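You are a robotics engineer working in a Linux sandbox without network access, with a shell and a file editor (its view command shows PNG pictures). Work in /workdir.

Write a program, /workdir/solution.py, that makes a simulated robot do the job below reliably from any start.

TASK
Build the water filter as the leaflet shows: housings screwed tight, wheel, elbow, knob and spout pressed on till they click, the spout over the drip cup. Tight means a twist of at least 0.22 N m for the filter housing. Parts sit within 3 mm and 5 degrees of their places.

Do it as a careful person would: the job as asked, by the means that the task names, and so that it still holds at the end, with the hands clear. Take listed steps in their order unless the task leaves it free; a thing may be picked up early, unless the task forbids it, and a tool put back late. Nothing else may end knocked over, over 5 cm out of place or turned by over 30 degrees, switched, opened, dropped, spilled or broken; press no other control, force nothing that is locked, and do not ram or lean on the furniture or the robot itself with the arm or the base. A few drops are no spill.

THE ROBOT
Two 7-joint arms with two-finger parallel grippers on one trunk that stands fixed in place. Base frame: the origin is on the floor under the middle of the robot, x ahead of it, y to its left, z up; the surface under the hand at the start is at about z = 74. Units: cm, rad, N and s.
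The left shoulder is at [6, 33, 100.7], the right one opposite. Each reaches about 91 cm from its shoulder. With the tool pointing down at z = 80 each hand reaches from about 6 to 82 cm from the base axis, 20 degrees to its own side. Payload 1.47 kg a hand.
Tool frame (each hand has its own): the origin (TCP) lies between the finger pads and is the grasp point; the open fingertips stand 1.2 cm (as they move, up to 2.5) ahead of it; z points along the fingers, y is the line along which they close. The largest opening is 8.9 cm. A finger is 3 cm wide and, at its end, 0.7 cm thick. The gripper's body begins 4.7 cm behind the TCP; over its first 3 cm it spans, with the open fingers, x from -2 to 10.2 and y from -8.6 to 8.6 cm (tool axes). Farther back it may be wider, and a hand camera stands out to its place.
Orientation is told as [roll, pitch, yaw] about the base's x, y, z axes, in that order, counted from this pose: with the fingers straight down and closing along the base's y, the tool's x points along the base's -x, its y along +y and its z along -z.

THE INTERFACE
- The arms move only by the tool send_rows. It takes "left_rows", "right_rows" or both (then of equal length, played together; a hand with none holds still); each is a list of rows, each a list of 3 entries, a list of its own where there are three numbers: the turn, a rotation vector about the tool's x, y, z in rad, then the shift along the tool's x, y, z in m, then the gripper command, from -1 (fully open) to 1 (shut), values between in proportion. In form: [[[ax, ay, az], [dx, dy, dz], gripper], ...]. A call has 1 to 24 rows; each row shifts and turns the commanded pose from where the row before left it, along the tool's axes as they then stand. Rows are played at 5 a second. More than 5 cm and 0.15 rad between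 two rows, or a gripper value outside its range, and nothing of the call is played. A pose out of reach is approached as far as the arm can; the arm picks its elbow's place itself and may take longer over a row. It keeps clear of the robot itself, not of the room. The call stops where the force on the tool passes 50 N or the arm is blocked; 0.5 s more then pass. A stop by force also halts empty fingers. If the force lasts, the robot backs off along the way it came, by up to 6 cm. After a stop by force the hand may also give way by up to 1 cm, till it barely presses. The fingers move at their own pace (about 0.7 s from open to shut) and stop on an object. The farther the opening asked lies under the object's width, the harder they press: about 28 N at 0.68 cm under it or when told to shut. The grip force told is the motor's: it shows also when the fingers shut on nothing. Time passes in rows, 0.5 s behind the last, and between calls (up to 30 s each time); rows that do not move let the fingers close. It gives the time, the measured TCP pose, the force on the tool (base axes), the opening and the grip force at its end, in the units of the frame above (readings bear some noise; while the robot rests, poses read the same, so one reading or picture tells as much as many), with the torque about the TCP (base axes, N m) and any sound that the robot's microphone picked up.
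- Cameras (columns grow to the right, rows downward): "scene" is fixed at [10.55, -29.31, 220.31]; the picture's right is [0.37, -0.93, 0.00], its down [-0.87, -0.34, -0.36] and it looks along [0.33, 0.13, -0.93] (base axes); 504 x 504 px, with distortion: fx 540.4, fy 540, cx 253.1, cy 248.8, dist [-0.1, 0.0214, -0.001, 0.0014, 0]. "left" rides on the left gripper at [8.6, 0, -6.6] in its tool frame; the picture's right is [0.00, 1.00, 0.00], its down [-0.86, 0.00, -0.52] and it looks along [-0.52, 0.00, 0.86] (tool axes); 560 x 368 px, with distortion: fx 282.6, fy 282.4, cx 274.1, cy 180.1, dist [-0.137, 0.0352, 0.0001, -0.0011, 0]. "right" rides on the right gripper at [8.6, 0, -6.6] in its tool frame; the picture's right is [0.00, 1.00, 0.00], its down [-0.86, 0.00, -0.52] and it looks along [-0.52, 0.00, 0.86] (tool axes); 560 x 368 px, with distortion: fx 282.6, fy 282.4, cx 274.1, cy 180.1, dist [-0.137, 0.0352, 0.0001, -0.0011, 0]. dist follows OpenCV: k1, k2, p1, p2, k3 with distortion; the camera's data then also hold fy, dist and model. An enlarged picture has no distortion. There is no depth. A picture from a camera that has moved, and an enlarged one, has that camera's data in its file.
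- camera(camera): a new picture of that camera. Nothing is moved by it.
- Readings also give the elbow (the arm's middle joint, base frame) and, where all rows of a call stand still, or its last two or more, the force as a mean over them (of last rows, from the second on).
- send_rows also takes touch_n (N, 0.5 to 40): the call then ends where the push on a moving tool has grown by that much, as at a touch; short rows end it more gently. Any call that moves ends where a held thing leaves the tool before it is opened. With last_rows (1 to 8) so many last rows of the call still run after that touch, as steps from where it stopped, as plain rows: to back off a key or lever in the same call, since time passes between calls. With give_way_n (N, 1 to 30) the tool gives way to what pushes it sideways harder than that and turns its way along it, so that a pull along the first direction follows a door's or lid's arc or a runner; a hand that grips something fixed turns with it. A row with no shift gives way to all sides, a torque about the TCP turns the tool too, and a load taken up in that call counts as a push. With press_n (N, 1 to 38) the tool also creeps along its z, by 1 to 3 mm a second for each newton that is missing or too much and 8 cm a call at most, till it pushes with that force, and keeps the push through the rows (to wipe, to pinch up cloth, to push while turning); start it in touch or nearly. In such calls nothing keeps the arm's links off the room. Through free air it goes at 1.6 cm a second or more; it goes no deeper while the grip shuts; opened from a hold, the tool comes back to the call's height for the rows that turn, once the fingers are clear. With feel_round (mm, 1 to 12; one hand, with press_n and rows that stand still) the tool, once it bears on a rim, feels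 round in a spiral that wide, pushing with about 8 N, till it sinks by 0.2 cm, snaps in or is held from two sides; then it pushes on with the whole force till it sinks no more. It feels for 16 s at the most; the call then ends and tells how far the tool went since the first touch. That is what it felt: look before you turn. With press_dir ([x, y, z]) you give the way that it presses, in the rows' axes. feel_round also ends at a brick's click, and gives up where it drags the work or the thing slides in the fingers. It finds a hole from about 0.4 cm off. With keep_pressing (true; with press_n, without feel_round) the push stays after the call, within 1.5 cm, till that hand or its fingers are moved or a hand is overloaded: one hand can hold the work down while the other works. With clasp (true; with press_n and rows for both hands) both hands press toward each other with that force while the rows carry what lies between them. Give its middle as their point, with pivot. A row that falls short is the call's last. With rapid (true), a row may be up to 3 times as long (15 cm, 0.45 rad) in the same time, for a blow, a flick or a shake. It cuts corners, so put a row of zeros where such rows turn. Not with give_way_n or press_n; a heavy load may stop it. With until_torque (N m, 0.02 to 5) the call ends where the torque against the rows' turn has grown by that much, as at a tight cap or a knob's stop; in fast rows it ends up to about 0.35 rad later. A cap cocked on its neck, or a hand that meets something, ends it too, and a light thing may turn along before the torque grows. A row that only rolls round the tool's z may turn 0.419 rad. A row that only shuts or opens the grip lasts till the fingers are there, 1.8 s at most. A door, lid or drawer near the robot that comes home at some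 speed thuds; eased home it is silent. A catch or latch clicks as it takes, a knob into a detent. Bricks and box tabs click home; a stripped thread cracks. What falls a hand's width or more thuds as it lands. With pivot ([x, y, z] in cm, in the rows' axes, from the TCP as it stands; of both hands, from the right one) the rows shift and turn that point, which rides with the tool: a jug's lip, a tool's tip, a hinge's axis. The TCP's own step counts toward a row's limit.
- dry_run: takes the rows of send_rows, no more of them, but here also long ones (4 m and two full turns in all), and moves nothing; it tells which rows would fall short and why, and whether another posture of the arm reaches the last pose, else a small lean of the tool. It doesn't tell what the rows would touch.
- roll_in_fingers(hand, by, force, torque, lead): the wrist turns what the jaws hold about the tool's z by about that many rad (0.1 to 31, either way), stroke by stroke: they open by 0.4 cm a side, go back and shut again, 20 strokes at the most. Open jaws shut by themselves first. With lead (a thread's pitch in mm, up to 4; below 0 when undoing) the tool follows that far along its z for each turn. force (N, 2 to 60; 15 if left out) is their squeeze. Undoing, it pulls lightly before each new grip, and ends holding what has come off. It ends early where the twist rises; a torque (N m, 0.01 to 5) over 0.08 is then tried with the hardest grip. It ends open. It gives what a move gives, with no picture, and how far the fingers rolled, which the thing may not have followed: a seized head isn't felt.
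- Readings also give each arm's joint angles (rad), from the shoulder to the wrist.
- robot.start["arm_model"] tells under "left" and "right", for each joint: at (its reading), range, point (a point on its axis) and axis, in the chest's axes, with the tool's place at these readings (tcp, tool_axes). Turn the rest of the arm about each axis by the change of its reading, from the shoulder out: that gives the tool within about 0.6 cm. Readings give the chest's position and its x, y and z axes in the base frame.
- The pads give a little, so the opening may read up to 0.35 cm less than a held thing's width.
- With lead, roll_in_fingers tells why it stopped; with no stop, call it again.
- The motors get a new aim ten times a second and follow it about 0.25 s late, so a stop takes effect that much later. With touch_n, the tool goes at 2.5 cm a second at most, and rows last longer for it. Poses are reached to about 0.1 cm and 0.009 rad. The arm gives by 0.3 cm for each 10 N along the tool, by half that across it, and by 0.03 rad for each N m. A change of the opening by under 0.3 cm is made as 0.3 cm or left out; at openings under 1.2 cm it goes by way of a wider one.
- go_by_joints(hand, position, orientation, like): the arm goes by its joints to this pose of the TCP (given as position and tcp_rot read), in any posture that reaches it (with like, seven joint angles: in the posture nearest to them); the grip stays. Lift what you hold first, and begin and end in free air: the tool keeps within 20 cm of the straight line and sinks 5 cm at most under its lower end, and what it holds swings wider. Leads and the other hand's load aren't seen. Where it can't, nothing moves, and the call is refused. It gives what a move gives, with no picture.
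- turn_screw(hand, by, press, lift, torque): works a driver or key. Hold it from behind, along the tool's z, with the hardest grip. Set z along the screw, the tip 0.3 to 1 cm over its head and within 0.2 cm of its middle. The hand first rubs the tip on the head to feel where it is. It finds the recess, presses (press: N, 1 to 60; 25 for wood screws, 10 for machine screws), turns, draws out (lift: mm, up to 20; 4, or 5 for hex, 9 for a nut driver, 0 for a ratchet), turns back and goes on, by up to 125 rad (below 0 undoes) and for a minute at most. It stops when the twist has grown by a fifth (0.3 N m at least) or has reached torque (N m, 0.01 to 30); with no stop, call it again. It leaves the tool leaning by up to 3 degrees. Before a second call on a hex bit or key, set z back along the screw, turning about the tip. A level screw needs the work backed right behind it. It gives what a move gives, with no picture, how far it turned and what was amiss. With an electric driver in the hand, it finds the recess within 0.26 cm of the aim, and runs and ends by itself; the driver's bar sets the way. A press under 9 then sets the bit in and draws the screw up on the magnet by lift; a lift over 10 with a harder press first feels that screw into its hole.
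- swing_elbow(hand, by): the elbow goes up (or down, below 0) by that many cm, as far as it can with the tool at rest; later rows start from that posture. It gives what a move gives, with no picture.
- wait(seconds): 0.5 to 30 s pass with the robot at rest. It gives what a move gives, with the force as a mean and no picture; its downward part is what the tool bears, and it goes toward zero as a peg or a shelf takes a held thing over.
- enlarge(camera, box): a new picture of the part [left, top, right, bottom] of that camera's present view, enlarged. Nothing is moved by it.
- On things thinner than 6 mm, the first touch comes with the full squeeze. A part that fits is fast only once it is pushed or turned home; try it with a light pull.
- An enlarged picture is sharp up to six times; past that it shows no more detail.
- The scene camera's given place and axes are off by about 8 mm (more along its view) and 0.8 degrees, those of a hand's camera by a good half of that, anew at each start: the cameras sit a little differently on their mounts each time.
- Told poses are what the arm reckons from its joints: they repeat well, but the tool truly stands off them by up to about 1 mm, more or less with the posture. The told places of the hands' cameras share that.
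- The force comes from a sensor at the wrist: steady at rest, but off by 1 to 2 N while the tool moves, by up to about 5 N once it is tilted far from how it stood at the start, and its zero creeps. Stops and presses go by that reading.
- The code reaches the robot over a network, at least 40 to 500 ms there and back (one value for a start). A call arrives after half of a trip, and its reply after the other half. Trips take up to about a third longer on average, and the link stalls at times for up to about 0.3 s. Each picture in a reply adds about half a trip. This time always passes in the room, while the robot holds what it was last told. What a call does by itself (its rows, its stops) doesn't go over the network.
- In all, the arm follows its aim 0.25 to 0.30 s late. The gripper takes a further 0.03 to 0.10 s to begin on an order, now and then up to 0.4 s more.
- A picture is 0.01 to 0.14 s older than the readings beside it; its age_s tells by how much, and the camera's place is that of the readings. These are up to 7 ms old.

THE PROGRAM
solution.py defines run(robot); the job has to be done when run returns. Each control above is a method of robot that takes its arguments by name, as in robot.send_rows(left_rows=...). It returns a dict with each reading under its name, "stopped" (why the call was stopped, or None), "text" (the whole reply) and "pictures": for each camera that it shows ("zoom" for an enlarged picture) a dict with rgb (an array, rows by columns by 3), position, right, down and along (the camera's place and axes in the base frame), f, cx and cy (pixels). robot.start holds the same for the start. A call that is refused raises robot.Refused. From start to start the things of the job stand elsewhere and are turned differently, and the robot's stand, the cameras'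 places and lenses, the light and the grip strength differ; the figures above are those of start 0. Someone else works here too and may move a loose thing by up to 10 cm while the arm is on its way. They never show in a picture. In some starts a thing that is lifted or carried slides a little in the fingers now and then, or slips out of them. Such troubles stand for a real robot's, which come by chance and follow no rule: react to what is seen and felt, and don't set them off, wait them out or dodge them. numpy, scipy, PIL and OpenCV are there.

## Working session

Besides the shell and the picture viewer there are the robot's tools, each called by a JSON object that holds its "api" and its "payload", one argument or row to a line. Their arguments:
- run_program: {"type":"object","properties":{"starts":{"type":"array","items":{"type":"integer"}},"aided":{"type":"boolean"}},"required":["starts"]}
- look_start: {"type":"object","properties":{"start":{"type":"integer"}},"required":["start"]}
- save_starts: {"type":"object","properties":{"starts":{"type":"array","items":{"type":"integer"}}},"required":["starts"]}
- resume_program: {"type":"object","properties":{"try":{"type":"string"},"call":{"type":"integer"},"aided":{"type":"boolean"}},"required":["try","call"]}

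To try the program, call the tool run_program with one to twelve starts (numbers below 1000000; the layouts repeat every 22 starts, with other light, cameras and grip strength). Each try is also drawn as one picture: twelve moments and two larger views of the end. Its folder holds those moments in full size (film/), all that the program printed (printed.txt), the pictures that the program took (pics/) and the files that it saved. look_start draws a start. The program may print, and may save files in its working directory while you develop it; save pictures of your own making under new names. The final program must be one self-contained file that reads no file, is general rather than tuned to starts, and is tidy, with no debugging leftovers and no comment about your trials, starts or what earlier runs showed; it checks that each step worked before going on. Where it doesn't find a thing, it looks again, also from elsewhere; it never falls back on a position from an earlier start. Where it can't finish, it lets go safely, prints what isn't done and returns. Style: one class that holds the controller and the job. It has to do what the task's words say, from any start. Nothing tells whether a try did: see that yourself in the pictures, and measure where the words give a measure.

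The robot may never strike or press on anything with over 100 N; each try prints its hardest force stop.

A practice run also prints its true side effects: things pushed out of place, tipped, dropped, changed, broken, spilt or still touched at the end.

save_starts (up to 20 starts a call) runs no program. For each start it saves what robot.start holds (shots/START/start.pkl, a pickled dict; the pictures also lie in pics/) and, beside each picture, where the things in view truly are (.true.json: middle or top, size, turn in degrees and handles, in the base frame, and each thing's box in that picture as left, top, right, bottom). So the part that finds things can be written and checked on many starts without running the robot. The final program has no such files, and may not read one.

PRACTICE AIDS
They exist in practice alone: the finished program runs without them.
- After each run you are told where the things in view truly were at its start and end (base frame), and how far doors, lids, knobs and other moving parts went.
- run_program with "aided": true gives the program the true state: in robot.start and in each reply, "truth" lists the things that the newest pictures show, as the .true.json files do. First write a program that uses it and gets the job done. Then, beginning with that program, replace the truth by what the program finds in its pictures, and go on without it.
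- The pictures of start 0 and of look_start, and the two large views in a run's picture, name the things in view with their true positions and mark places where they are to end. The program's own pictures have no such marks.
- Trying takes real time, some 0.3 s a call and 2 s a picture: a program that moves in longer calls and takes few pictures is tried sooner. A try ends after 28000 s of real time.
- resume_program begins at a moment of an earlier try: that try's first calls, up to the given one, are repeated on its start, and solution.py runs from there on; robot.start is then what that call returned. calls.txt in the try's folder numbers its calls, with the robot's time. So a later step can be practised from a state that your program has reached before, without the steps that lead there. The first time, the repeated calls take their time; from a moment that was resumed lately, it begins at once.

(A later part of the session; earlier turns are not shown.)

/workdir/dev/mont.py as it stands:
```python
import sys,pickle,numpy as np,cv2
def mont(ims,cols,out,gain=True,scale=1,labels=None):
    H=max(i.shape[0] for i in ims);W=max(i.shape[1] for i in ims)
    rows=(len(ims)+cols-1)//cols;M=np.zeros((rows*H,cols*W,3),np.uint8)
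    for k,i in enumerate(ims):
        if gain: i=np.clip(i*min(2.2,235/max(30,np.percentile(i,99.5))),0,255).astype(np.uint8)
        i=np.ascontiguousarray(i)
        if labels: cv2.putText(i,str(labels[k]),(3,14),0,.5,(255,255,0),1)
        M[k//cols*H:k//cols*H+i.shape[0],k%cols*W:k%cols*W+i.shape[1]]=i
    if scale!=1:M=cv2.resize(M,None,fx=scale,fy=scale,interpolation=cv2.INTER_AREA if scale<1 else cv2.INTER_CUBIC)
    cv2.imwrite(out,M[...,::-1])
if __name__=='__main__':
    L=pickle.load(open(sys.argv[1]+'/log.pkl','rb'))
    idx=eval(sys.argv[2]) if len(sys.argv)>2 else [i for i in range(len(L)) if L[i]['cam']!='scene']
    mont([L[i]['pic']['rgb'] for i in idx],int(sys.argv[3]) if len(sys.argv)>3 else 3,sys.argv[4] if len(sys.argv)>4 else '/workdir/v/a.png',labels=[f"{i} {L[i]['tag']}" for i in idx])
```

```bash
cd /workdir; cat src/h_job.py; cat src/g_handling.py
```

```text
    # ------------------------------------------------------------ the job

    def move_to_seat(self, thing, seat, relief):
        """The best move of a thing to its seat, or else to its perch; or None.

        A thing that has a perch goes straight to its seat only if it stands and can be held firmly.
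        """
        perches = [perch for perch in self.perches if perch.kind is thing.kind]
        ways = [(perch, None) for perch in perches]
        if thing.frame[2, 2] > 0.9 or not perches:
            ways.insert(0, (seat, [grasp for grasp in thing.kind.grasps if grasp.is_firm]))
        for place, choice in ways:
            goals = shifted(goals_at(self.base, place), 0.25 * Z)
            move = best_move(self.arms, thing, relief, goals, relief, place.depth + 2.5, choice)
            if move:
                return SimpleNamespace(**{**vars(move), "cost": move.cost + 6 * (place is not seat)}, seat=place)
        return None

    def add_perch(self, perch, leeway):
        """Finds the turns in which a part can stand loosely in a socket, to be gripped anew from above."""
        home = last_seat(perch.kind)
        relief, frames, skin_of = self.relief_before(home, []), perch.frame @ turns_of(24), perch.kind.shape.skin
        moves = [self.move_to_seat(thing_at(perch.kind, self.base.frame @ frame), home, relief) for frame in frames]
        costs = np.array([move.cost if move else BLOCKED for move in moves])
        costs += crowding(relief, spread(self.base.frame @ frames, skin_of[skin_of[:, 2] > 2.5]), (0, 0, BLOCKED, 0))
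        perch.frames = frames[costs < costs.min() + leeway]
        self.perches.append(perch)

    def relief_before(self, seat, things):
        """The relief with these things, and the filter as it will stand when the seat's turn comes."""
        before = SEATS[:[other is seat for other in SEATS].index(True)]
        return relief_of(self.ground, [thing_at(built(before), self.base.frame), *things])

    def shift_aside(self, thing, seat):
        """Moves a thing to a free spot, best one from where a hand can take it to its seat. Tells if it could."""
        relief, later = self.relief(thing), self.relief_before(seat, self.others(thing, self.base))
        if best_move(self.arms, thing, relief) is None:
            return False
        options = []
        for rest in thing.kind.rests + thing.kind.tumbles:
            for rank, goals in enumerate(free_places(later, thing.kind, rest, 6)):
                if options and min(cost for cost, _, _ in options) < 4 + 0.5 * rank:
                    break
                for some in [goals] if is_round(thing.kind, rest) else [goals[first::6] for first in range(min(len(goals), 6))]:
                    move = best_move(self.arms, thing, relief, shifted(some, 0.25 * Z), relief, 3)
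                    if move:
                        onward = self.move_to_seat(thing_at(thing.kind, shifted(move.goal, -0.25 * Z)), seat, later)
                        options.append((move.cost + 0.5 * rank + (onward.cost if onward else 40 - 8 * rest[2, 2]), move, some))
        if not options:
            return False
        cost, move, goals = min(options, key=lambda option: option[0])
        self.note("STAGE", thing.kind.name, round(cost, 1), move.goal[:3, 3])
        self.take(move)
        self.lift(HOVER)
        self.set_down(goals if is_round(thing.kind, move.goal) else shifted(move.goal[None], -0.25 * Z))
        return True

    def swing_spout(self, spout, cost_of):
        """Turns the standing spout about its stem toward where it costs least; None there means no use. Tells if it could."""
        relief, options = self.relief(spout), []
        moves = list(filter(None, (best_move(self.arms, spout, relief, choice=[grasp]) for grasp in FROM_ABOVE)))
        for way in (1, -1):
            sweep = spout.frame @ turns_of(48)[way * np.arange(25)]
            reaches = [(move, reach_along(self.arms[move.hand], relief, move.joints, sweep @ move.grasp.tool, 2.4)) for move in moves]
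            for steps in range(2, 25):
                if crowding(relief, spread(sweep[:steps + 1], NECK), (1, 1, 0, 0)).any():
                    break
                cost = cost_of(thing_at(SPOUT, sweep[steps]))
                options += [(cost - 0.3 * min(steps, 9) + move.cost + (reach <= steps) * (10 + steps - reach),
                             move, sweep[:min(reach, steps + 1)]) for move, reach in reaches if reach > 2 and cost is not None]
        if options:
            cost, move, sweep = min(options, key=lambda option: option[0])
            self.note("PARK", round(cost, 1), len(sweep))
            self.turn_in_place(move, inverse(sweep[0]) @ sweep)
        return bool(options)

    def swing_spout_clear(self, spout, blocked, choice):
        """Turns the spout so that the blocked thing can be reached. Tells if it could."""
        home = last_seat(SPOUT)
        later = self.relief_before(home, self.others(self.base, *self.loose()))

        def cost_of(turned):
            pick = best_move(self.arms, blocked, relief_of(self.ground, [*self.others(spout, blocked), turned]), choice=choice)
            if pick is None:
                return None
            onward = self.move_to_seat(turned, home, later)
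            to_base = distance_to(BASE.shape, carry(inverse(self.base.frame) @ turned.frame, NECK) * (1, 1, 0)).min()
            return pick.cost + (onward.cost if onward else 30) + 0.5 * max(8 - to_base, 0)

        return self.swing_spout(spout, cost_of)

    def swing_spout_to_hand(self, spout, seat):
        """Turns the spout so that a hand can take it straight to its seat, best with its foot in sight. Tells if it did."""
        relief, goals = self.relief(spout), shifted(goals_at(self.base, seat), 0.25 * Z)
        firm = [grasp for grasp in SPOUT.grasps if grasp.is_firm]
        aims = [([grasp for grasp in firm if grasp.tool[1, 0] > 0.2], 7), (firm, BLOCKED)]

        def cost_of(turned, choice, limit):
            onward = best_move(self.arms, turned, relief, goals, relief, seat.depth + 2.5, choice)
            return onward.cost if onward and onward.cost < limit else None

        for choice, limit in aims[self.spout_swings >= 2:]:
            if spout.frame[2, 2] < 0.99 or cost_of(spout, choice, limit + 4) is not None:
                break
            if self.swing_spout(spout, partial(cost_of, choice=choice, limit=limit)):
                self.spout_swings += 1
                return True
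        return False

    def aim_spout(self, spout, seat):
        """Takes a spout that has gone home askew by its neck, and turns it over the drip cup. Tells if it did."""
        def askew():
            return heading((inverse(self.base.frame @ seat.frame) @ spout.frame)[:, 0])

        if abs(askew()) < 0.04 + 0.015 * self.spout_aims or not is_upright(spout.frame):
            return False
        move = best_move(self.arms, spout, self.relief(spout), choice=[grasp for grasp in FROM_ABOVE if not grasp.is_firm])
        if move is None:
            return False
        self.spout_aims += 1
        self.note("AIM", np.degrees(askew()))
        self.take(move)
        self.move_load(spout.frame @ yawed((0, 0, 0), -askew()), 0.12, touch_n=8)
        self.send(self.hand, [STILL] * 5)
        self.let_go()
        self.check_placed(spout, self.base.frame @ seat.frame)
        return True

    def clear_way_to(self, blocked, choice=None):
        """Moves away a part that keeps the hands from the blocked one; the spout is turned in its stand. Tells if it could."""
        def distance(other):
            return distance_to(other.kind.shape, carry(inverse(other.frame), [middle_of(blocked)]))[0]

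        near = sorted((other for other in self.loose() if other is not blocked and distance(other) < 30), key=distance)
        if best_move(self.arms, blocked, self.relief(blocked), choice=choice):
            return False
        for count, other in enumerate(near):
            if best_move(self.arms, blocked, self.relief(blocked, *near[:count + 1]), choice=choice):
                if other.kind is SPOUT and other.frame[2, 2] > 0.9 and self.swing_spout_clear(other, blocked, choice):
                    return True
                return self.shift_aside(other, last_seat(other.kind)) or self.clear_way_to(other)
        return False

    def pluck_out(self, thing):
        """Takes a thing out of a tight spot by whatever grip there is room for. Tells if it could."""
        relief, choice = self.relief(thing), rough_grasps(thing)
        rest = pose(-Z * (thing.kind.shape.skin @ thing.frame[2, :3]).min(), thing.frame[:3, :3])
        goals = np.vstack(free_places(relief, thing.kind, rest, 3))
        move = best_move(self.arms, thing, relief, shifted(goals, 0.25 * Z), relief, 3, choice)
        if move is None:
            return self.clear_way_to(thing, choice)
        self.note("PLUCK", thing.kind.name, round(move.cost, 1))
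        self.take(move)
        self.lift(HOVER)
        self.set_down(goals)
        self.examine_anew(thing)
        return True

    def bring_in_reach(self, thing, seat):
        """Makes a thing easier to take; before it comes to a rough grip, the thing is looked at closely."""
        if self.clear_way_to(thing) or self.shift_aside(thing, seat):
            return
        if not thing.is_examined:
            self.examine_anew(thing)
        elif not self.pluck_out(thing):
            raise self.miss(thing, f"no hand can get at the {thing.kind.name}")

    def fetch_early(self):
        """Moves the parts out that the growing filter would shut in."""
        for thing in self.loose():
            seat = last_seat(thing.kind)
            fixed = self.others(self.base, *self.loose())
            now = best_move(self.arms, thing, relief_of(self.ground, [self.base, *fixed]))
            later = best_move(self.arms, thing, self.relief_before(seat, fixed))
            if now and (later is None or later.cost > now.cost + 4):
                self.bring_in_reach(thing, seat)
                return False
        return True

    def misfit(self, thing, seat):
        """How far a part shows from its seat, in units of what a picture can tell; a click counts for more than that."""
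        local, middle = inverse(self.base.frame @ seat.frame) @ thing.frame, thing.kind.middle
        shift, symmetry = np.linalg.norm(carry(local, middle) - middle), thing.kind.symmetry
        if thing.kind is RING:
            return shift / 0.42
        yaw = np.abs(np.angle(np.exp(1j * heading(local[:, 0]) * symmetry))) / symmetry
        leeway = 2.5 if self.has_clicked(seat) else 1
        return max(max(shift / 0.55, angle_between(local[:3, 2], Z) / 0.14) / leeway, yaw / 0.1 * (symmetry <= 2))

    def was_felt(self, seat):
        """Whether the hand has felt a part go home there; a ring is let fall, and goes by sight alone."""
        if seat.clicks or seat.kind is HOUSING:
            return among(seat, self.fast)
        return seat is self.last_reached or seat.kind is RING

    def hangs(self, ring, seat):
        """Whether a ring hangs on its collar so that it is better pressed down than taken up anew."""
        offset = self.offset(ring, seat)
        if offset > 2 or not 0.7 < abs(ring.frame[2, 2]) < 0.999:
            return False
        return offset < 1.1 and self.ring_wipes < 2 or not self.move_to_seat(ring, seat, self.relief(ring))

    def put_in(self, move):
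        thing, seat = move.thing, move.seat
        self.take(move)
        if self.has_clicked(seat):
            self.glide(self.hand, shifted(self.tool(self.hand), 1.5 * Z), 0.3, touch_n=35)
        self.fast = [other for other in self.fast if other is not seat]
        self.lift(HOVER)
        self.brought.append(thing.kind)
        goal = self.insert(seat)
        if seat.clicks:
            self.press_home(seat)
        elif thing.kind is RING:
            self.centre_load(goal)
            self.ring_wipes = 0
        self.last_reached = seat
        self.let_go()
        self.check_placed(thing, goal if thing.kind is HOUSING else shifted(goal, -Z * seat.drop))

    def fetch(self, candidates, seat):
        """Puts one of the candidates into the seat, or else makes that easier."""
        if seat.kind is SPOUT and not self.has_clicked(seat) and self.swing_spout_to_hand(candidates[0], seat):
            return
        move = cheapest(self.move_to_seat(thing, seat, self.relief(thing)) for thing in candidates)
        if move:
            self.put_in(move)
        elif not self.clear_way_to(thing_at(seat.kind, shifted(goals_at(self.base, seat)[0], 0.25 * Z))):
            pick = cheapest(best_move(self.arms, thing, self.relief(thing)) for thing in candidates)
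            self.bring_in_reach(pick.thing if pick else candidates[0], seat)

    def advance(self):
        """Takes one step toward filling the first open seat; tells if it is filled."""
        seat = self.open_seats()[0]
        if not self.loose(seat.kind):
            raise Failure(f"no {seat.kind.name} is to be seen")
        thing = min(self.loose(seat.kind), key=lambda thing: self.misfit(thing, seat))
        misfit = self.misfit(thing, seat)
        if seat.kind is SPOUT and self.has_clicked(seat) and misfit < 4 and self.aim_spout(thing, seat):
            return False
        if misfit < 1 and self.was_felt(seat):
            self.things = self.others(thing)
            self.set_filled([*self.filled, seat])
            self.note("SEATED", seat.kind.name)
            return True
        if misfit < 2 and seat.kind is HOUSING:
            self.screw_tight(thing, seat)
        elif not (seat.kind is RING and self.hangs(thing, seat) and self.press_ring_down(thing, seat)):
            self.fetch([thing] if misfit < 6 else self.loose(seat.kind), seat)
        return False

    def put_away(self):
        """Puts the load down on a free spot, or else where it came from, or else where it is."""
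        load, hand = self.load, self.hand
        self.glide(hand, shifted(self.tool(hand), Z * 4), 1.5, touch_n=15)
        relief = self.relief()
        places = [goal for rest in load.kind.rests for goals in free_places(relief, load.kind, rest, 4) for goal in goals]
        for goals in filter(None, (places, [load.came_from])):
            with suppress(Failure):
                if self.load is not None and self.holding():
                    self.set_down(np.array(goals))
        if self.load is not None and self.holding():
            self.glide(hand, shifted(self.tool(hand), Z * (TABLE - self.tool(hand)[2, 3])), 0.5, touch_n=5)
            self.let_go()

    def free_hand(self):
        """Puts down what the working hand holds and takes it clear."""
        if self.load is not None and self.holding():
            self.put_away()
        if self.load is not None:
            self.set_opening(self.hand, max(self.gap(self.hand), self.load.grasp.width) + 0.8)
            self.things, self.load = self.others(self.load), None
        self.glide(self.hand, raised(self.tool(self.hand), HOVER), 1.5, touch_n=15)

    def inspect(self):
        """Looks the filter over from three sides."""
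        self.review(self.views_of(carry(self.base.frame, (0, -2, 8)), 32, 3))
        return True

    def persist(self, step):
        """Repeats a step till it tells that it is done, and sets right what went wrong on the way."""
        failure, point = None, None
        for _ in range(12):
            try:
                if point is not None:
                    self.free_hand()
                    self.look_again(point, failure.suspect)
                    point = None
                if step():
                    return
            except Failure as trouble:
                print(f"Trying again: {trouble}.")
                self.note("FAILURE", trouble)
                failure, point = trouble, self.tool(self.hand)[:3, 3]
        raise failure or Failure("a part cannot be brought to its place")

    def build(self):
        self.survey()
        self.add_perch(seat(ELBOW, STAGES[1], 14.15, 1.27), 2)
        self.add_perch(seat(SPOUT, OUTLET, 3.2, 1.6), 7)
        self.note("SURVEYED")
        self.persist(self.fetch_early)
        self.fill_seats()

    def fill_seats(self):
        for _ in range(2 * len(SEATS)):
            if self.open_seats():
                self.persist(self.advance)
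                if not self.open_seats():
                    self.persist(self.inspect)

    def withdraw(self):
        """Lets go of all and folds both arms back, as far as that can be."""
        with suppress(Failure):
            if self.load is not None:
                self.free_hand()
        for hand in sorted(HANDS, key=lambda hand: hand != self.hand):
            with suppress(Failure):
                self.follow(hand, parked(self.joints(hand)), None)

    def work(self):
        try:
            self.build()
        except Failure as failure:
            print(f"Giving up: {failure}.")
        self.withdraw()
        if self.open_seats():
            print("Not in place:", ", ".join(seat.kind.name for seat in self.open_seats()) + ".")
        else:
            print("The water filter is built.")


def run(robot):
    FilterBuilder(robot).work()

    # ------------------------------------------------------------ handling

    def holding(self):
        """Whether the fingers still stand on the load."""
        return abs(self.gap(self.hand) - self.load.grasp.width) < 0.45

    def check_hold(self):
        if not self.holding():
            raise Failure(f"the {self.load.kind.name} left the fingers")

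    def load_frame(self):
        return self.tool(self.hand) @ self.load.in_hand

    def refit_load(self, view):
        """Fits the load's pose in the fingers to a new view."""
        load, (x, y, z) = self.load, view.tool[:3, :3].T
        self.among_others([view], load)

        def fitted(start, play, handicap):
            freedoms = freedoms_of([0.3 * x, 0.03 * y, 0.06 * play * Z], [0.015 * play * y, 0.01 * play * x, 0.01 * play * z])
            frame = fit_edges([view], load.kind.shape, start, freedoms, 0.2 + 0.1 * play, 0.12)[0]
            self.note("load", (frame - load.frame)[:3, 3] @ view.tool[:3, :3], turn_vector(frame[:3, :3] @ load.frame[:3, :3].T) @ view.tool[:3, :3], round(agreement([view], load.kind, frame) - handicap, 2))
            return agreement([view], load.kind, frame) - handicap, frame

        fits = [fitted(load.frame, 1, 0), fitted(load.frame, 6, 0.04), fitted(shifted(load.frame, -0.6 * Z), 4, 0.07)]
        if max(score for score, _ in fits) < FAIR:
            swung = [nudged(load.frame, np.r_[0, 0, 0, angle * y], view.tool[:3, 3]) for angle in (-0.2, -0.1, 0.1, 0.2)]
            slid = [shifted(load.frame, -way * up) for up in (Z, load.frame[:3, :3] @ load.came_from[2, :3]) for way in (1.3, 2.2)]
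            fits += [fitted(start, 2, 0.15) for start in swung] + [fitted(start, 4, 0.1) for start in slid]
        frame = max((LIKELY, fits[0][1]), *fits, key=lambda fit: fit[0])[1]
        self.check_hold()
        load.frame, load.in_hand = frame, inverse(view.tool) @ frame

    def roomy_opening(self, thing, tool, width, plays):
        """The widest of these openings for which the fingers have room beside a thing."""
        relief, openings = self.relief(thing), np.minimum(width + np.array(plays), WIDEST).round(1)
        costs = [crowding(relief, carry(tool, hand_points(opening)), (BLOCKED, 1, 0, 0)) for opening in openings]
        costs = np.array(costs) - 0.5 * np.array(plays)
        return openings[costs.argmin() if costs.min() < BLOCKED / 2 else -1]

    def take(self, move):
        """Grips a thing where a last look from above it shows it to be."""
        thing, hand, grasp = move.thing, move.hand, move.grasp
        self.note("TAKE", thing.kind.name, hand, "cost", round(move.cost, 1), "lean", round(np.degrees(angle_between(move.frame[:3, :3] @ grasp.tool[:3, 2], -Z))), "w", grasp.width, thing.frame[:3, 3])
        thing.frame, tool = move.frame, move.frame @ grasp.tool
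        self.set_opening(hand, self.roomy_opening(thing, tool, grasp.width, (2.4, 2.0, 1.6, 1.3, 1.0)))
        self.travel(hand, move.joints, raised(tool, HOVER))
        self.expect(thing, self.picture(hand))
        self.glide(hand, raised(thing.frame @ grasp.tool, 3.5), touch_n=12)
        if self.state["stopped"] or self.glide(hand, thing.frame @ grasp.tool, 0.6, touch_n=6):
            shun(thing.kind, grasp)
            raise self.miss(thing, f"the fingers met something on their way to the {thing.kind.name}")
        self.set_opening(hand, 0)
        self.load, self.last_reached = thing, None
        thing.hand, thing.grasp, thing.came_from = hand, grasp, thing.frame
        thing.in_hand = inverse(self.tool(hand)) @ thing.frame
        thing.in_hand[1, 3] = inverse(grasp.tool)[1, 3]
        if grasp.is_rough and not is_round(thing.kind, thing.frame):
            grasp.width = max(self.gap(hand), 0.9)
        if not self.holding():
            shun(thing.kind, grasp)
            raise self.miss(thing, f"the fingers did not close on the {thing.kind.name}")

    def lift(self, rise):
        if self.glide(self.hand, shifted(self.tool(self.hand), Z * rise), 1.5, touch_n=15) or not self.holding():
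            raise Failure(f"the {self.load.kind.name} did not come up")

    def bring_over(self, goals, rise):
        """Carries the load to above the handiest of the goals, which it returns."""
        load = self.load
        held = SimpleNamespace(tool=inverse(load.in_hand), width=load.grasp.width)
        grasps = [held, load.grasp] if np.abs(held.tool - load.grasp.tool).max() < 0.3 else [held]
        arm, start = self.arms[load.hand], self.joints(load.hand)
        for cost, end, joints in zip(*reach_for(arm, self.relief(), shifted(goals, 0.25 * Z), grasps, (0, 0.7), rise, start)):
            if cost < BLOCKED:
                self.travel(load.hand, joints)
                return goals[end]
        raise Failure(f"the {load.kind.name} cannot be brought to its place")

    def move_load(self, frame, step=2.5, **options):
        return self.glide(self.hand, frame @ inverse(self.load.in_hand), step, **options)

    def lower(self, goal, beyond, force=5):
        """Lowers the load to the goal and on, till it touches; tells how far above the goal it is then."""
        self.move_load(shifted(goal, -Z * beyond), 0.2, touch_n=force)
        self.check_hold()
        self.note("height", (self.load_frame() - goal)[:3, 3])
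        return (self.load_frame() - goal)[2, 3]

    def push(self, force, spiral):
        """Presses the load down; with a spiral (in mm), it first feels round for the way in."""
        options = {"feel_round": spiral} if spiral else {}
        self.send(self.hand, [STILL] * (3 if spiral else 5), press_n=force, press_dir=self.downward(self.hand), **options)
        self.check_hold()

    def centre_load(self, goal):
        """Works off what little the arm has left the load beside the goal."""
        for _ in range(8):
            rest = (goal - self.load_frame())[:3, 3] * (1, 1, 0)
            if np.linalg.norm(rest) > 0.045:
                self.glide(self.hand, shifted(self.tool(self.hand), 0.8 * rest), touch_n=5)

    def let_go(self):
        load, tool = self.load, self.tool(self.hand)
        load.frame, self.load = self.load_frame(), None
        plays = (0.5,) if load.kind is RING else (2.4, 1.6, 1.0, 0.7)
        self.set_opening(self.hand, self.roomy_opening(load, tool, load.grasp.width, plays))
        backed = [] if lifts_off(load, tool, self.openings[self.hand]) else [tool @ pose(-5 * Z)]
        for stop in (*backed, raised([tool, *backed][-1], HOVER)):
            if self.glide(self.hand, stop, 1.5, touch_n=6):
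                raise Failure(f"the fingers caught on the {load.kind.name}", load)

    def set_down(self, goals):
        """Puts the load down on the table, at one of the goals."""
        load = self.load
        goal = self.bring_over(goals, 3)
        self.refit_load(self.picture(self.hand))
        if self.move_load(shifted(goal, 0.8 * Z), touch_n=8) or self.lower(goal, 0.8) > 0.6:
            raise Failure(f"something is in the way of the {load.kind.name}")
        self.let_go()
        load.frame, load.flat, load.score = goal, True, SURE
        self.expect(load, self.picture(self.hand))

    def turn_in_place(self, move, turns):
        """Grips a thing and takes it through these turns about its own axis."""
        self.take(move)
        tools = move.thing.frame @ turns @ inverse(move.thing.in_hand)
        if self.pass_through(self.hand, tools, touch_n=12):
            raise Failure(f"the {move.thing.kind.name} does not turn")
        self.let_go()
        self.expect(move.thing, self.picture(self.hand))

    def insert(self, seat):
        """Lowers the load into its seat, aiming by what the hand's camera shows of both."""
        goal = self.bring_over(goals_at(self.base, seat), seat.depth + 2.5)
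        on_base, leeway = inverse(self.base.frame) @ goal, 0.3 if seat.kind is HOUSING else 0.9 if seat.kind is RING else 0.5
        for spiral in (3, 4, 5, 5):
            for _ in range(2):
                view = self.picture(self.hand)
                self.refit_load(view)
                self.expect(self.base, view, reach=0.3)
                goal = self.base.frame @ on_base
                self.note("off", (goal - self.load.frame)[:3, 3])
                self.move_load(shifted(goal, Z * (seat.depth + 0.4)), 1.0, touch_n=8)
            height = self.lower(goal, 0.0 if seat.kind is RING else 0.6)
            if height > leeway and seat.kind is not RING:
                self.push(8, spiral)
                if seat.kind is SPOUT and not self.has_clicked(seat):
                    self.refit_load(self.picture(self.hand))
                height = (self.load_frame() - goal)[2, 3]
                self.note("height", height)
            is_astray = seat.kind is SPOUT and np.linalg.norm((self.load_frame() - goal)[:2, 3]) > 0.7
            if self.has_clicked(seat) or height < leeway + 0.2 and not is_astray:
                return goal
            self.lift(seat.depth + 1.5 - height)
        raise Failure(f"the {seat.kind.name} does not go into its place")

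    def press_ring_down(self, ring, seat):
        """Nudges the low side of a ring to the collar that it hangs on, and wipes the high side off it. Tells if it could."""
        out, middle = unit(-ring.frame[:3, 2] * ring.frame[2, 2] * (1, 1, 0)), carry(self.base.frame, seat.frame[:3, 3])
        astray = max((middle - middle_of(ring)) @ out, 0)
        wide, move = round(min(6.2 + 2 * astray, WIDEST), 1), None
        for height in (0.3, 2.2):
            spot = thing_at(astride(wide), pose(middle + height * Z, axes_along(Z, out)))
            move = move or best_move(self.arms, spot, self.relief(ring))
        if move is None:
            return False
        self.ring_wipes += 1
        hand, on_base = move.hand, inverse(self.base.frame) @ move.frame @ move.grasp.tool
        self.set_opening(hand, wide)
        self.travel(hand, move.joints)
        self.expect(self.base, self.picture(hand), reach=0.2)
        low, height = self.base.frame @ on_base, move.frame[2, 3] - middle[2]
        high = shifted(low, (3 - height) * Z)
        self.glide(hand, high, touch_n=8)
        if height < 1 and not self.glide(hand, low, 0.4, touch_n=4):
            self.set_opening(hand, 5.5)
            self.set_opening(hand, wide)
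            astray = 0
        high = shifted(high, -(0.25 + astray) * out) @ pose(Z * (fingertip(wide) - fingertip(4.8)))
        self.glide(hand, high, 1.0, touch_n=8)
        self.set_opening(hand, 4.8)
        self.glide(hand, shifted(high, -1.4 * Z), 0.1, touch_n=2)
        self.glide(hand, shifted(self.tool(hand), (0.55 + astray) * out), 0.03, press_n=4, press_dir=self.downward(hand))
        self.note("height of ring", '%.1f/%.1f/%.2f/%.2f' % (wide, height, astray, (self.tool(hand) - high)[2, 3] + 3))
        self.glide(hand, shifted(self.tool(hand), HOVER * Z), touch_n=20)
        self.check_placed(ring, self.base.frame @ seat.frame)
        return True

    def press_home(self, seat):
        """Pushes the load on, harder and harder, till it clicks; the tall spout may cant, and is worked straight."""
        pushes = ((16, 0), (22, 0), (22, 3), (28, 5)) if seat.kind is SPOUT else ((16, 0), (22, 0), (28, 0), (36, 0))
        for force, spiral in pushes:
            if not self.has_clicked(seat):
                self.push(force, spiral)

    def screw_tight(self, housing, seat):
        move = best_move(self.arms, housing, self.relief(housing), choice=straight_grasps(HOUSING))
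        if move is None:
            raise Failure("the housing cannot be gripped from above")
        self.take(move)
        for _ in range(3):
            if self.call("roll_in_fingers", hand=self.hand, by=31, torque=TIGHT, lead=1.8):
                break
        if "torque asked" in (self.state["stopped"] or ""):
            self.fast.append(seat)
        self.let_go()
        self.check_placed(housing, self.base.frame @ seat.frame)
```

```bash
cd /workdir; cat src/b_parts.py; sed -n 1,30p src/f_finding.py | head -5; cat dev/pv.py
```

```text
# ---------------------------------------------------------------- the kit

COLOURS = {  # brightness, warmth and greenness beside the table's wood: means, then spreads
    "wood": ((-0.1, 0.03, 0.0), (0.7, 0.17, 0.06)), "white": ((0.4, -0.5, -0.04), (0.35, 0.18, 0.06)),
    "grey": ((-0.38, -0.6, -0.05), (0.42, 0.15, 0.06)), "black": ((-0.75, -0.53, -0.06), (0.45, 0.18, 0.06)),
    "glass": ((0.05, -0.72, -0.03), (0.3, 0.18, 0.06)), "chrome": ((0.1, -0.48, -0.04), (0.7, 0.22, 0.07)),
    "blue": ((-0.4, -1.42, -0.1), (0.5, 0.35, 0.12)), "red": ((-0.25, 0.4, -0.36), (0.5, 0.3, 0.14)),
    "orange": ((-0.25, 0.48, -0.1), (0.5, 0.2, 0.07)), "yellow": ((0.0, 0.65, 0.3), (0.5, 0.35, 0.14)),
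    "green": ((-0.5, -0.8, 0.45), (0.5, 0.35, 0.2))}
UPRIGHT, SIDE, OTHER_SIDE, OVER = (0, 0, 0), (0, 90, 0), (0, -90, 0), (0, 180, 0)


def hold(width, span, floors, spins=(0.0,), at=(0, 0, 0), turned=(0, 0, 0), cost=0.0, is_firm=True):
    """A line that the jaws can close on: its width, its span, and the floors the fingers may reach down to.

    A part can be pressed home only by a firm hold.
    """
    return SimpleNamespace(width=width, span=span, floors=floors, spins=spins, cost=cost, is_firm=is_firm,
                           frame=pose(at, turn(np.radians(turned))))


def clears(shape, tool, gap):
    """Whether the hand, at this pose in a shape's frame, stays off the shape."""
    return distance_to(hand_shape(gap), carry(inverse(tool), shape.skin[:500])).min() > 0


def grasps_of(shape, holds, leans=range(-90, 91, 15), setbacks=(0, 0.75, 1.5)):
    """The tool poses in which a shape can be gripped, the best first."""
    grasps = []
    for hold, lean, back in product(holds, np.radians(leans), setbacks):
        side, tip, axes = 1 if lean >= 0 else -1, fingertip(hold.width), turn(Y * lean) @ FINGERS_DOWN
        for (rank, floor), spin in product(enumerate(hold.floors), hold.spins):
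            corner = np.array([side * (1.55 * np.cos(2 * lean) + back), 0, floor])
            tool = pose(corner - axes @ [-1.55 * side, 0, tip], axes)
            x, _, z = carry(inverse(tool), np.outer(np.linspace(*hold.span, 20), Z)).T
            covered = np.mean((np.abs(x) < 1.3) & (z < tip) & (z > tip - 4.3))
            tool = hold.frame @ yawed((0, 0, 0), spin) @ tool
            if covered > 0.45 and clears(shape, tool, hold.width + 0.3):
                cost = hold.cost + 0.5 * rank + 1.5 * abs(lean) + 0.3 * (side < 0) + 0.5 * back + 2 * (1 - covered)
                grasps.append(SimpleNamespace(tool=tool, width=hold.width, cost=cost, is_firm=hold.is_firm, is_rough=False))
    return sorted(grasps, key=lambda grasp: grasp.cost)


def shun(kind, failed):
    """Makes a grasp that went wrong, and those like it, a later choice."""
    for grasp in kind.grasps:
        grasp.cost += 2 * (grasp.width == failed.width and np.abs(grasp.tool - failed.tool)[:3, :3].max() < 0.4)
    kind.grasps.sort(key=lambda grasp: grasp.cost)


def straight_grasps(kind):
    return [grasp for grasp in kind.grasps if grasp.tool[2, 2] < -0.999]


def rough_grasps(thing):
    """Grasps across a thing's outline as it lies, from any side; it may turn as the jaws close."""
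    points, holds = carry(thing.frame, thing.kind.shape.skin), []
    low, top = points[:, 2].min(), points[:, 2].max()
    floor = max(low + 0.2, (low + top) / 2 - 0.6)
    for spin, offset in product(np.arange(12) * np.pi / 12, (0, -0.7, 0.7)):
        x, y, _ = (points @ turn(Z * spin)).T
        if np.ptp(y) < WIDEST - 1.2:
            middle = turn(Z * spin) @ (x.mean() + offset, (y.min() + y.max()) / 2, 0)
            holds.append(hold(round(np.ptp(y), 1), (floor, min(top, floor + 2)), (floor,), (spin, spin + np.pi), middle,
                              cost=np.ptp(y) + 2 * abs(offset)))
            holds[-1].frame = inverse(thing.frame) @ holds[-1].frame
    grasps = grasps_of(thing.kind.shape, holds, (0, 15, 30, -30, 45), [0])
    return [SimpleNamespace(**{**vars(grasp), "is_rough": True}) for grasp in grasps]


def kind(name, holds=(), symmetry=24, rests=(UPRIGHT,), tumbles=(), raised=(), reversible=False, **solids):
    """A kind of thing, with its solids by colour.

    rests are the turns that it may be laid out in on the table, tumbles those that it may fall into,
    raised the heights at which it may stand on a holder, twins the moves after which it looks the same.
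    """
    shape = shape_of([solid for group in solids.values() for solid in group])
    coats = [skin(shape_of(group), 0.2) for group in solids.values()]
    tints = np.repeat([list(COLOURS).index(colour) for colour in solids], [len(coat) for coat in coats])
    order = np.random.default_rng(0).permutation(len(tints))
    shape.skin, shape.tints = np.vstack(coats)[order], tints[order]
    rests, tumbles = ([pose(-Z * (shape.skin @ tilt[2]).min() * (tilt[2, 2] < 1), tilt) for tilt in map(turn, np.radians(turns))]
                      for turns in (rests, tumbles))
    flips = [np.eye(4), pose(Z * shape.skin[:, 2].max(), turn(Y * np.pi))][:1 + reversible]
    return SimpleNamespace(name=name, solids=solids, shape=shape, middle=shape.skin.mean(0), symmetry=symmetry,
                           rests=rests, tumbles=tumbles, raised=[pose(Z * height) for height in raised],
                           grasps=grasps_of(shape, holds), twins=np.vstack([flip @ turns_of(symmetry) for flip in flips]))


def astride(width):
    """A kind of thing whose grasps set the lower edges of the fingertips down beside it, this far apart."""
    spot = kind("spot to press round", symmetry=2, grey=[tube(0, 0.1, 0.1)])
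    for lean in np.radians((0, 15, -15, 30, -30, 50)):
        axes = turn(Y * lean) @ FINGERS_DOWN
        tool = pose(-axes @ (-1.55 * np.sign(lean), 0, fingertip(width)), axes)
        spot.grasps.append(SimpleNamespace(tool=tool, width=width, cost=4 * abs(lean)))
    return spot


def bend(middle, radius, first, last, thickness):
    """A pipe's bend in the y-z plane, as short tubes."""
    angles = np.linspace(first, last, 5)
    knots = middle + radius * np.c_[0 * angles, np.cos(angles), np.sin(angles)]
    return [tube(0, np.linalg.norm(b - a), thickness, at=a, along=b - a, has_rims=False) for a, b in zip(knots, knots[1:])]


STAGES = [np.array([x, 0.6, 0]) for x in (-10.83, -2.53, 5.77)]
INLET, OUTLET = np.array([-16.22, 0.6, 0]), np.array([13.59, 2.0, 0])
VALVE, HOLDER = np.array([16.02, -2.79, 0]), np.array([13.59, -8.4, 0])

BASE = kind("base", symmetry=1,
            white=[box((-18.02, -4.75, 0.45), (18.02, 4.75, 2.52)), box((-17.7, -4.44, 2.5), (17.7, 4.44, 2.8), has_rims=False),
                   tube(2.8, 4.7, 1.09, 0.6, OUTLET), tube(2.8, 4.32, 0.99, 0.48, INLET),
                   tube(0.3, 1.4, 3.43, 2.96, HOLDER), tube(0.3, 0.7, 2.96, at=HOLDER, has_rims=False),
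                   *(tube(2.8, 4.29, 2.24, 1.93, at) for at in STAGES)],
            blue=[tube(2.8, 4.57, 0.61, at=at) for at in STAGES],
            chrome=[tube(2.8, 3.2, 0.86, at=VALVE), tube(3.2, 4.23, 0.4, at=VALVE)])
RING = kind("sealing ring", [hold(0.98, (0.08, 0.5), (0.08,), (0, np.pi), Y * 2.26)], raised=[1.2], reversible=True,
            red=[tube(0, 0.4, 2.78, 2.32)])
SEDIMENT, CARBON, MINERAL = (
    kind(f"{name} cartridge", [hold(3.56, (4.4, 7), (4.4,)), hold(3.56, (2.4, 5), (2.4,), cost=1.0)], rests=[UPRIGHT, SIDE],
         reversible=True, **{colour: [tube(0, 6.87, 1.78, 0.64)]})
    for name, colour in (("sediment", "white"), ("carbon", "black"), ("mineral", "orange")))
CAP = kind("cartridge cap", [hold(1.38, (1.25, 2.15), (1.25,)), hold(4.32, (0.25, 1), (0.25,), cost=1.0),
                             hold(4.32, (-0.75, 0), (-0.75, -1.2), turned=OVER, cost=2.0)], tumbles=[(0, 144, 0)],
           blue=[*hollow(0, 0.98, 2.16, 1.88, 0.68), tube(0.98, 2.12, 0.68)])
HOUSING = kind("filter housing", [hold(5.5, (7.1, 9.25), (7.1,)), hold(5.38, (3.6, 6.2), (3.6,), cost=1.0),
                                  hold(5.38, (-3.4, -0.8), (-3.4,), turned=OVER, cost=2.0)], rests=[UPRIGHT, SIDE],
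               glass=[tube(0, 6.97, 2.69)], white=[tube(6.97, 9.3, 2.75), tube(9.3, 10.72, 0.59)])
BAR = kind("top bar", [hold(2.56, (1.2, 2.75), (1.2,), np.arange(6) * np.pi / 6)], symmetry=2, tumbles=[(90, 0, 0)],
           blue=[tube(0, 2.72, 1.3, 0.64), *(solid for side in (-1, 1) for solid in (
               tube(0, 1.12, 1.3, 0.64, X * side * 8.3), box((side * 4.15 - 3.1, -0.79, 0.1), (side * 4.15 + 3.1, 0.79, 1.04))))])
KNOB = kind("knob", [hold(2.34, (0.5, 2.0), (0.5,)), hold(2.34, (-1.5, 0), (-1.5,), turned=OVER, cost=2.0)],
            rests=[UPRIGHT, SIDE], tumbles=[OVER], green=hollow(0, 1.98, 1.17, 0.4, 1.3))
WHEEL = kind("wheel", [hold(3.2, (1.1, 2.1), (1.1, 0.5)), hold(3.2, (-2.05, -1.05), (-2.05, -2.7), turned=OVER, cost=2.0),
                       hold(2.15, (-0.5, 0.5), (-0.7,), at=Z * 1.07, turned=(90, 0, 0), cost=2.5)],
             rests=[UPRIGHT, SIDE, OVER], raised=[1.4], yellow=[tube(0, 1.0, 0.59), tube(1.0, 2.11, 1.61)])
ELBOW = kind("elbow", [hold(1.8, (1.6, 3.5), (1.6,), (np.pi / 2, -np.pi / 2)),
                       hold(3.3, (2.0, 3.35), (1.6, 1.0, 0.4), (0, np.pi), Y * 0.74, cost=0.5),
                       *(hold(3.3, (-0.6, 0.6), (-0.75,), (0, np.pi), (0, 0.74, 2.67), side, 1.5) for side in (SIDE, OTHER_SIDE)),
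                       *(hold(3.55, (-0.45, 0.45), (-0.75,), (np.pi / 2, -np.pi / 2), Z * 1.78, side, 2.5) for side in (SIDE, OTHER_SIDE)),
                       *(hold(width, (-0.35, 0.35), (-0.75,), (spin, spin + np.pi), at, side, 3.0) for side in (SIDE, OTHER_SIDE)
                         for width, spin, at in ((1.0, 0, Z * 0.35), (1.46, np.pi / 2, (0, 1.9, 2.67))))],
             symmetry=1, rests=[SIDE, OTHER_SIDE], raised=[1.13],
             grey=[tube(0, 1.27, 0.5), tube(1.27, 3.55, 0.9),
                   tube(0.6, 2.05, 0.63, at=Z * 2.67, along=Y, has_rims=False),
                   tube(2.05, 2.39, 0.73, at=Z * 2.67, along=Y, has_rims=False)])
COLLAR = kind("spout collar", [hold(3.54, (0.25, 1.3), (0.25,)), hold(3.54, (-1.3, 0), (-1.3,), turned=OVER, cost=2.0)],
              tumbles=[(0, 111, 0), OVER], chrome=[tube(0, 1.3, 1.75, 1.13), tube(1.3, 1.92, 1.42, 1.13)])
CUP = kind("drip cup", [hold(5.82, (0.9, 2.15), (0.9,)), hold(5.82, (-1.6, 0), (-1.6,), turned=OVER, cost=2.0)],
           tumbles=[SIDE, OVER], grey=hollow(2.13, 0, 2.91, 2.6, 1.83))
GRID = kind("drip grid", [hold(5.1, (1.7, 2.55), (1.9, 0.5)), hold(5.1, (-2, 0), (-2,), turned=OVER, cost=2.0)],
            tumbles=[SIDE, OVER], chrome=hollow(0, 2.5, 2.54, 2.3, 2.3))
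SPOUT = kind("spout", [hold(1.2, (7.6, 10.6), (7.5,), [-np.pi / 2]), hold(1.2, (7.6, 10.6), (7.5,), [np.pi / 2], cost=5.0),
                       *(hold(1.2, (12.4, 13.6), (11.5,), (np.pi / 2, -np.pi / 2), Y * y, cost=2.0, is_firm=False) for y in (-4.5, -6.5)),
                       hold(1.2, (5, 7.5), (5,), (0, np.pi), cost=6.0, is_firm=False),
                       *(hold(1.2, (-0.3, 0.4), (-0.45,), (spin, spin + np.pi), at, side, 9.0, False) for side in (SIDE, OTHER_SIDE)
                         for spin, at in ((np.pi / 2, (0, -5.2, 13)), (0, (0, -10.5, 9.4)), (0, Z * 9)))],
             symmetry=1, rests=[SIDE, OTHER_SIDE], raised=[0.6],
             chrome=[tube(0, 1.8, 0.6), tube(1.8, 2.3, 1.3), tube(2.3, 2.55, 1.06), tube(2.55, 10, 0.6, has_rims=False),
                     *bend(np.array([0, -3, 10]), 3, 0, np.pi / 2, 0.6),
                     tube(3, 7.5, 0.6, at=Z * 13, along=-Y, has_rims=False),
                     *bend(np.array([0, -7.5, 10]), 3, np.pi / 2, np.pi, 0.6),
                     tube(8.4, 10, 0.6, at=Y * -10.5, has_rims=False)])
NECK = SPOUT.shape.skin[SPOUT.shape.skin[:, 2] > 2.6]
FROM_ABOVE = [grasp for grasp in SPOUT.grasps if grasp.tool[2, 2] < -0.6 and abs(grasp.tool[0, 1]) > 0.9]
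STAND = kind("spout's stand", symmetry=1, wood=[box((-2.55, -17.8, 0), (2.55, 2.5, 2.4))],
             black=[tube(2.4, 2.41, 0.56, at=Y * -9.7), tube(2.4, 2.41, 0.66, at=Y * -15.2)])
NEXT_KIT = kind("kit next to the filter's", symmetry=1, wood=[box((-1.7, -4.9, 0), (6.6, 16, 2.4))],
                green=[tube(2.4, 7.7, 0.5, at=Y * y) for y in (0, 6, 12)],
                chrome=[tube(2.4, top, radius, at=(4.7, y, 0), has_rims=False)
                        for top, radius in ((10, 1.3), (14.9, 0.7)) for y in (-3.1, 2.9, 8.9)],
                white=[box((12.6, -8.2, 0), (21.1, -3.8, 8.2)), box((12.5, 0.1, 0), (24.7, 16, 1.5))])
SEARCH_ORDER = [[BAR, RING, CAP, MINERAL, KNOB, WHEEL, HOUSING], [CUP, SEDIMENT, CARBON, GRID, COLLAR], [ELBOW, SPOUT]]


def thing_at(kind, frame, score=1.0, flat=True):
    """A thing as it is known: where it is, how sure that is, and whether it rests on the table or a holder."""
    return SimpleNamespace(kind=kind, frame=frame, score=score, flat=flat, is_examined=False)


def among(item, items):
    return any(item is other for other in items)


def seat(kind, at, height, depth, drop=0.0, clicks=False):
    """A part's place on the base, how deep it goes in there, and how far above it the fingers let go."""
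    frame = pose(at + Z * height)
    return SimpleNamespace(kind=kind, frame=frame, frames=frame @ turns_of(kind.symmetry), depth=depth, drop=drop, clicks=clicks)


TIGHT = 0.3
LIKE_THEIR_SEATS = (COLLAR, CUP, GRID)
SEATS = [*(seat(RING, at, 2.8, 0.2, drop=1.65) for at in STAGES),
         *(seat(kind, at, 2.8, 1.8) for kind, at in zip((SEDIMENT, CARBON, MINERAL), STAGES)),
         *(seat(CAP, at, 9.0, 0.8) for at in STAGES),
         *(seat(HOUSING, at, 3.3, 7.5, drop=0.6) for at in STAGES),
         seat(BAR, STAGES[1], 12.68, 1.4), seat(KNOB, VALVE, 3.1, 1.2, clicks=True),
         seat(ELBOW, INLET, 3.05, 1.3, clicks=True), seat(WHEEL, STAGES[1], 14.45, 1.0, clicks=True),
         seat(COLLAR, OUTLET, 2.8, 1.95), seat(CUP, HOLDER, 0.77, 0.7), seat(GRID, HOLDER, 1.15, 1.8),
         seat(SPOUT, OUTLET, 2.9, 1.9, clicks=True)]


def built(seats):
    """The base with a part in each of these seats, as one kind of thing."""
    solids = dict(BASE.solids)
    for seat in seats:
        for colour, group in seat.kind.solids.items():
            solids[colour] = solids.get(colour, []) + [solid._replace(frame=seat.frame @ solid.frame) for solid in group]
    return kind("base", symmetry=1, **solids)


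def last_seat(kind):
    return [seat for seat in SEATS if seat.kind is kind][-1]

    def among_others(self, views, thing=None):
        """The views, told what may hide this thing in them."""
        for view in views:
            view.blockers = [(other.kind.shape, other.frame) for other in self.others(thing)]
from lib import *
d=sorted(glob.glob('/workdir/runs/'+sys.argv[1]+'*'))[-1];L=pickle.load(open(d+'/log.pkl','rb'))['pics']
idx=eval(sys.argv[2]);cols=int(sys.argv[3]) if len(sys.argv)>3 else 3;mode=sys.argv[4] if len(sys.argv)>4 else ''
ims=[]
for i in idx:
    e=L[i]
    if e['tool'] is None or 'dist' not in e['pic'] or 'r' in mode: im=cv2.imdecode(e['pic']['rgb'],1)
    else:
        v=getview(e);items=[(STAND.shape if 'stand' in n else NEXT_KIT.shape if 'next' in n else kind_named(n).shape,f) for n,f in e['things']];v.blockers=items;im=draw(v,items,.25)
    if 'c' in mode: im=cv2.resize(im[90:350,135:415],None,fx=2,fy=2,interpolation=cv2.INTER_CUBIC)
    ims.append(im)
mont(ims,cols,'/workdir/v/a.png',labels=[i%len(L) for i in idx])
```

```bash
cd /workdir/dev; python pv.py 066_start121 "[7,8,9,10,11,12,13,14,15]" 3 rc; echo; cat lib.py off.py | head -80
```

```text
import glob,pickle,sys
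for f in sorted(glob.glob('/workdir/src/[a-d]_*.py')): exec(compile(open(f).read(),f,'exec'))
from mont import mont
np.set_printoptions(precision=3,suppress=True,linewidth=150)
def load(d): return pickle.load(open('/workdir/runs/'+d+'/log.pkl','rb'))
def mkview(e):
    tool=pose(*e['pose']);v=view_of(e['pic'],tool);v.blockers=[(shape_of(fingers(e['r'][e['cam']+'_finger_gap'])),tool,.5)];v.raw=e['pic']['rgb'];v.tag=e['tag'];return v
def draw(v,items,sp=.12,s=1,crop=None):
    im=cv2.resize(v.raw if hasattr(v,'raw') else v.rgb.astype(np.uint8),None,fx=s,fy=s,interpolation=cv2.INTER_CUBIC)
    im=np.clip(im*min(2.2,235/max(30,np.percentile(im,99.5))),0,255).astype(np.uint8);allp=[]
    for sh,T in items:
        p=visible_edges(v,sh,T,sp)[1];allp.append(p)
        for u in (p+.5)*s-.5: cv2.circle(im,tuple(int(round(a*16)) for a in u),10,(255,0,255),-1,cv2.LINE_AA,4)
    if crop:
        p=np.vstack(allp)
        if len(p):
            c=((p.min(0)+p.max(0))/2+.5)*s;im=cv2.getRectSubPix(im,crop,tuple(map(float,c)))
        else: im=im[:crop[1],:crop[0]]
    return im
def tri(vs,uv):
    A=np.zeros((3,3));b=np.zeros(3)
    for v,u in zip(vs,uv):
        K=np.array([[v.focal[0],0,v.middle[0]],[0,v.focal[1],v.middle[1]],[0,0,1]])
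        n=cv2.undistortPoints(np.array(u,float).reshape(1,1,2),K,np.array(v.dist)).ravel();d=unit(camera_in(v)[:3,:3]@np.r_[n,1]);M=np.eye(3)-np.outer(d,d);A+=M;b+=M@camera_in(v)[:3,3]
    return np.linalg.solve(A,b)
def onz(v,u,z):
    K=np.array([[v.focal[0],0,v.middle[0]],[0,v.focal[1],v.middle[1]],[0,0,1]])
    n=cv2.undistortPoints(np.array(u,float).reshape(-1,1,2),K,np.array(v.dist)).reshape(-1,2);d=np.c_[n,np.ones(len(n))]@camera_in(v)[:3,:3].T;c=camera_in(v)[:3,3];return c+d*(z-c[2])/d[:,2:]
import time
def loadrun(d):
    d=glob.glob('/workdir/runs/'+d)[-1]
    L=pickle.load(open(d+'/log.pkl','rb'));return L
def getview(e,lens=None):
    p=dict(e['pic']);p['rgb']=cv2.imdecode(p['rgb'],1)
    v=view_of(p,lens or SimpleNamespace(**e['lens']),e['tool'],e['gap']);v.hand=e['cam'];v.raw=p['rgb']
    return v
def survey(n,cal=True):
    L=loadrun('01[12]_start%d'%n);ls={}
    for h in HANDS:
        e=[e for e in L['pics'] if e['cam']==h][3];ls[h]=lens_of({**e['pic'],'rgb':cv2.imdecode(e['pic']['rgb'],1)},e['tool'])
        if cal:ls[h].error=pickle.load(open('/workdir/dev/cal.pkl','rb'))[n,h]
    return L,[getview(e,ls[e['cam']]) for e in L['pics']],ls
KINDS=[BASE,RING,SEDIMENT,CARBON,MINERAL,CAP,HOUSING,BAR,KNOB,WHEEL,ELBOW,COLLAR,CUP,GRID,SPOUT]
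def kind_named(n): return [k for k in KINDS if k.name in n][-1] if 'collar' not in n else COLLAR
def truthpose(t):
    k=kind_named(t['name']);c=np.array(t['centre']);y=np.radians(t['yaw'])
    if k is BASE:return k,yawed((*c[:2],TABLE),y)@pose((0,3.55,0))
    s=k.shape.skin;mid=(s.min(0)+s.max(0))/2
    if t['tilt']>45:return k,yawed(c,y)@pose(axes=turn(-Y*np.pi/2))@pose(-mid)
    return k,yawed(c,y)@pose(-mid)
import sys,os,glob,gzip,pickle
sys.path.insert(0,'/workdir/dev')
from lib import *
for f in ('e_robot','f_finding','g_handling','h_job'): pass
exec(compile(''.join(open(f).read() for f in sorted(glob.glob('/workdir/src/[e-h]_*.py'))),'cls','exec'))
def restore(run,tag=-1):
    d=glob.glob('/workdir/runs/'+run+'*')[-1];ls=[l for l in open(d+'/out.txt') if 'CHECKPOINT' in l]
    l=ls[tag] if isinstance(tag,int) else [l for l in ls if tag in l][-1]
    t=float(l.split(' t ')[1].split()[0]);fs=[f for f in glob.glob('/workdir/ck/*.gz') if abs(float(f[:-3].split('_')[-1])-t)<.51]
    f=l.split()[-1] if l.split()[-1].endswith('.gz') else max(fs,key=os.path.getmtime)
    class U(pickle.Unpickler):
        def persistent_load(p,k): return eval(k)
    class R: start=pickle.load(open('/workdir/shots/0/start.pkl','rb'))
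    s=FilterBuilder(R);vars(s).update(U(gzip.open(f)).load());s.base.kind=built(s.filled);s.note=print
    return s
def show(s,out='/workdir/v/a.png'):
    r=s.relief()[200:540,100:640,0][::-1,::-1]-74
    cv2.imwrite(out,cv2.resize(cv2.applyColorMap(np.uint8(np.sqrt(r.clip(0,25))*51),cv2.COLORMAP_TURBO),None,fx=1.6,fy=1.6,interpolation=0))
```

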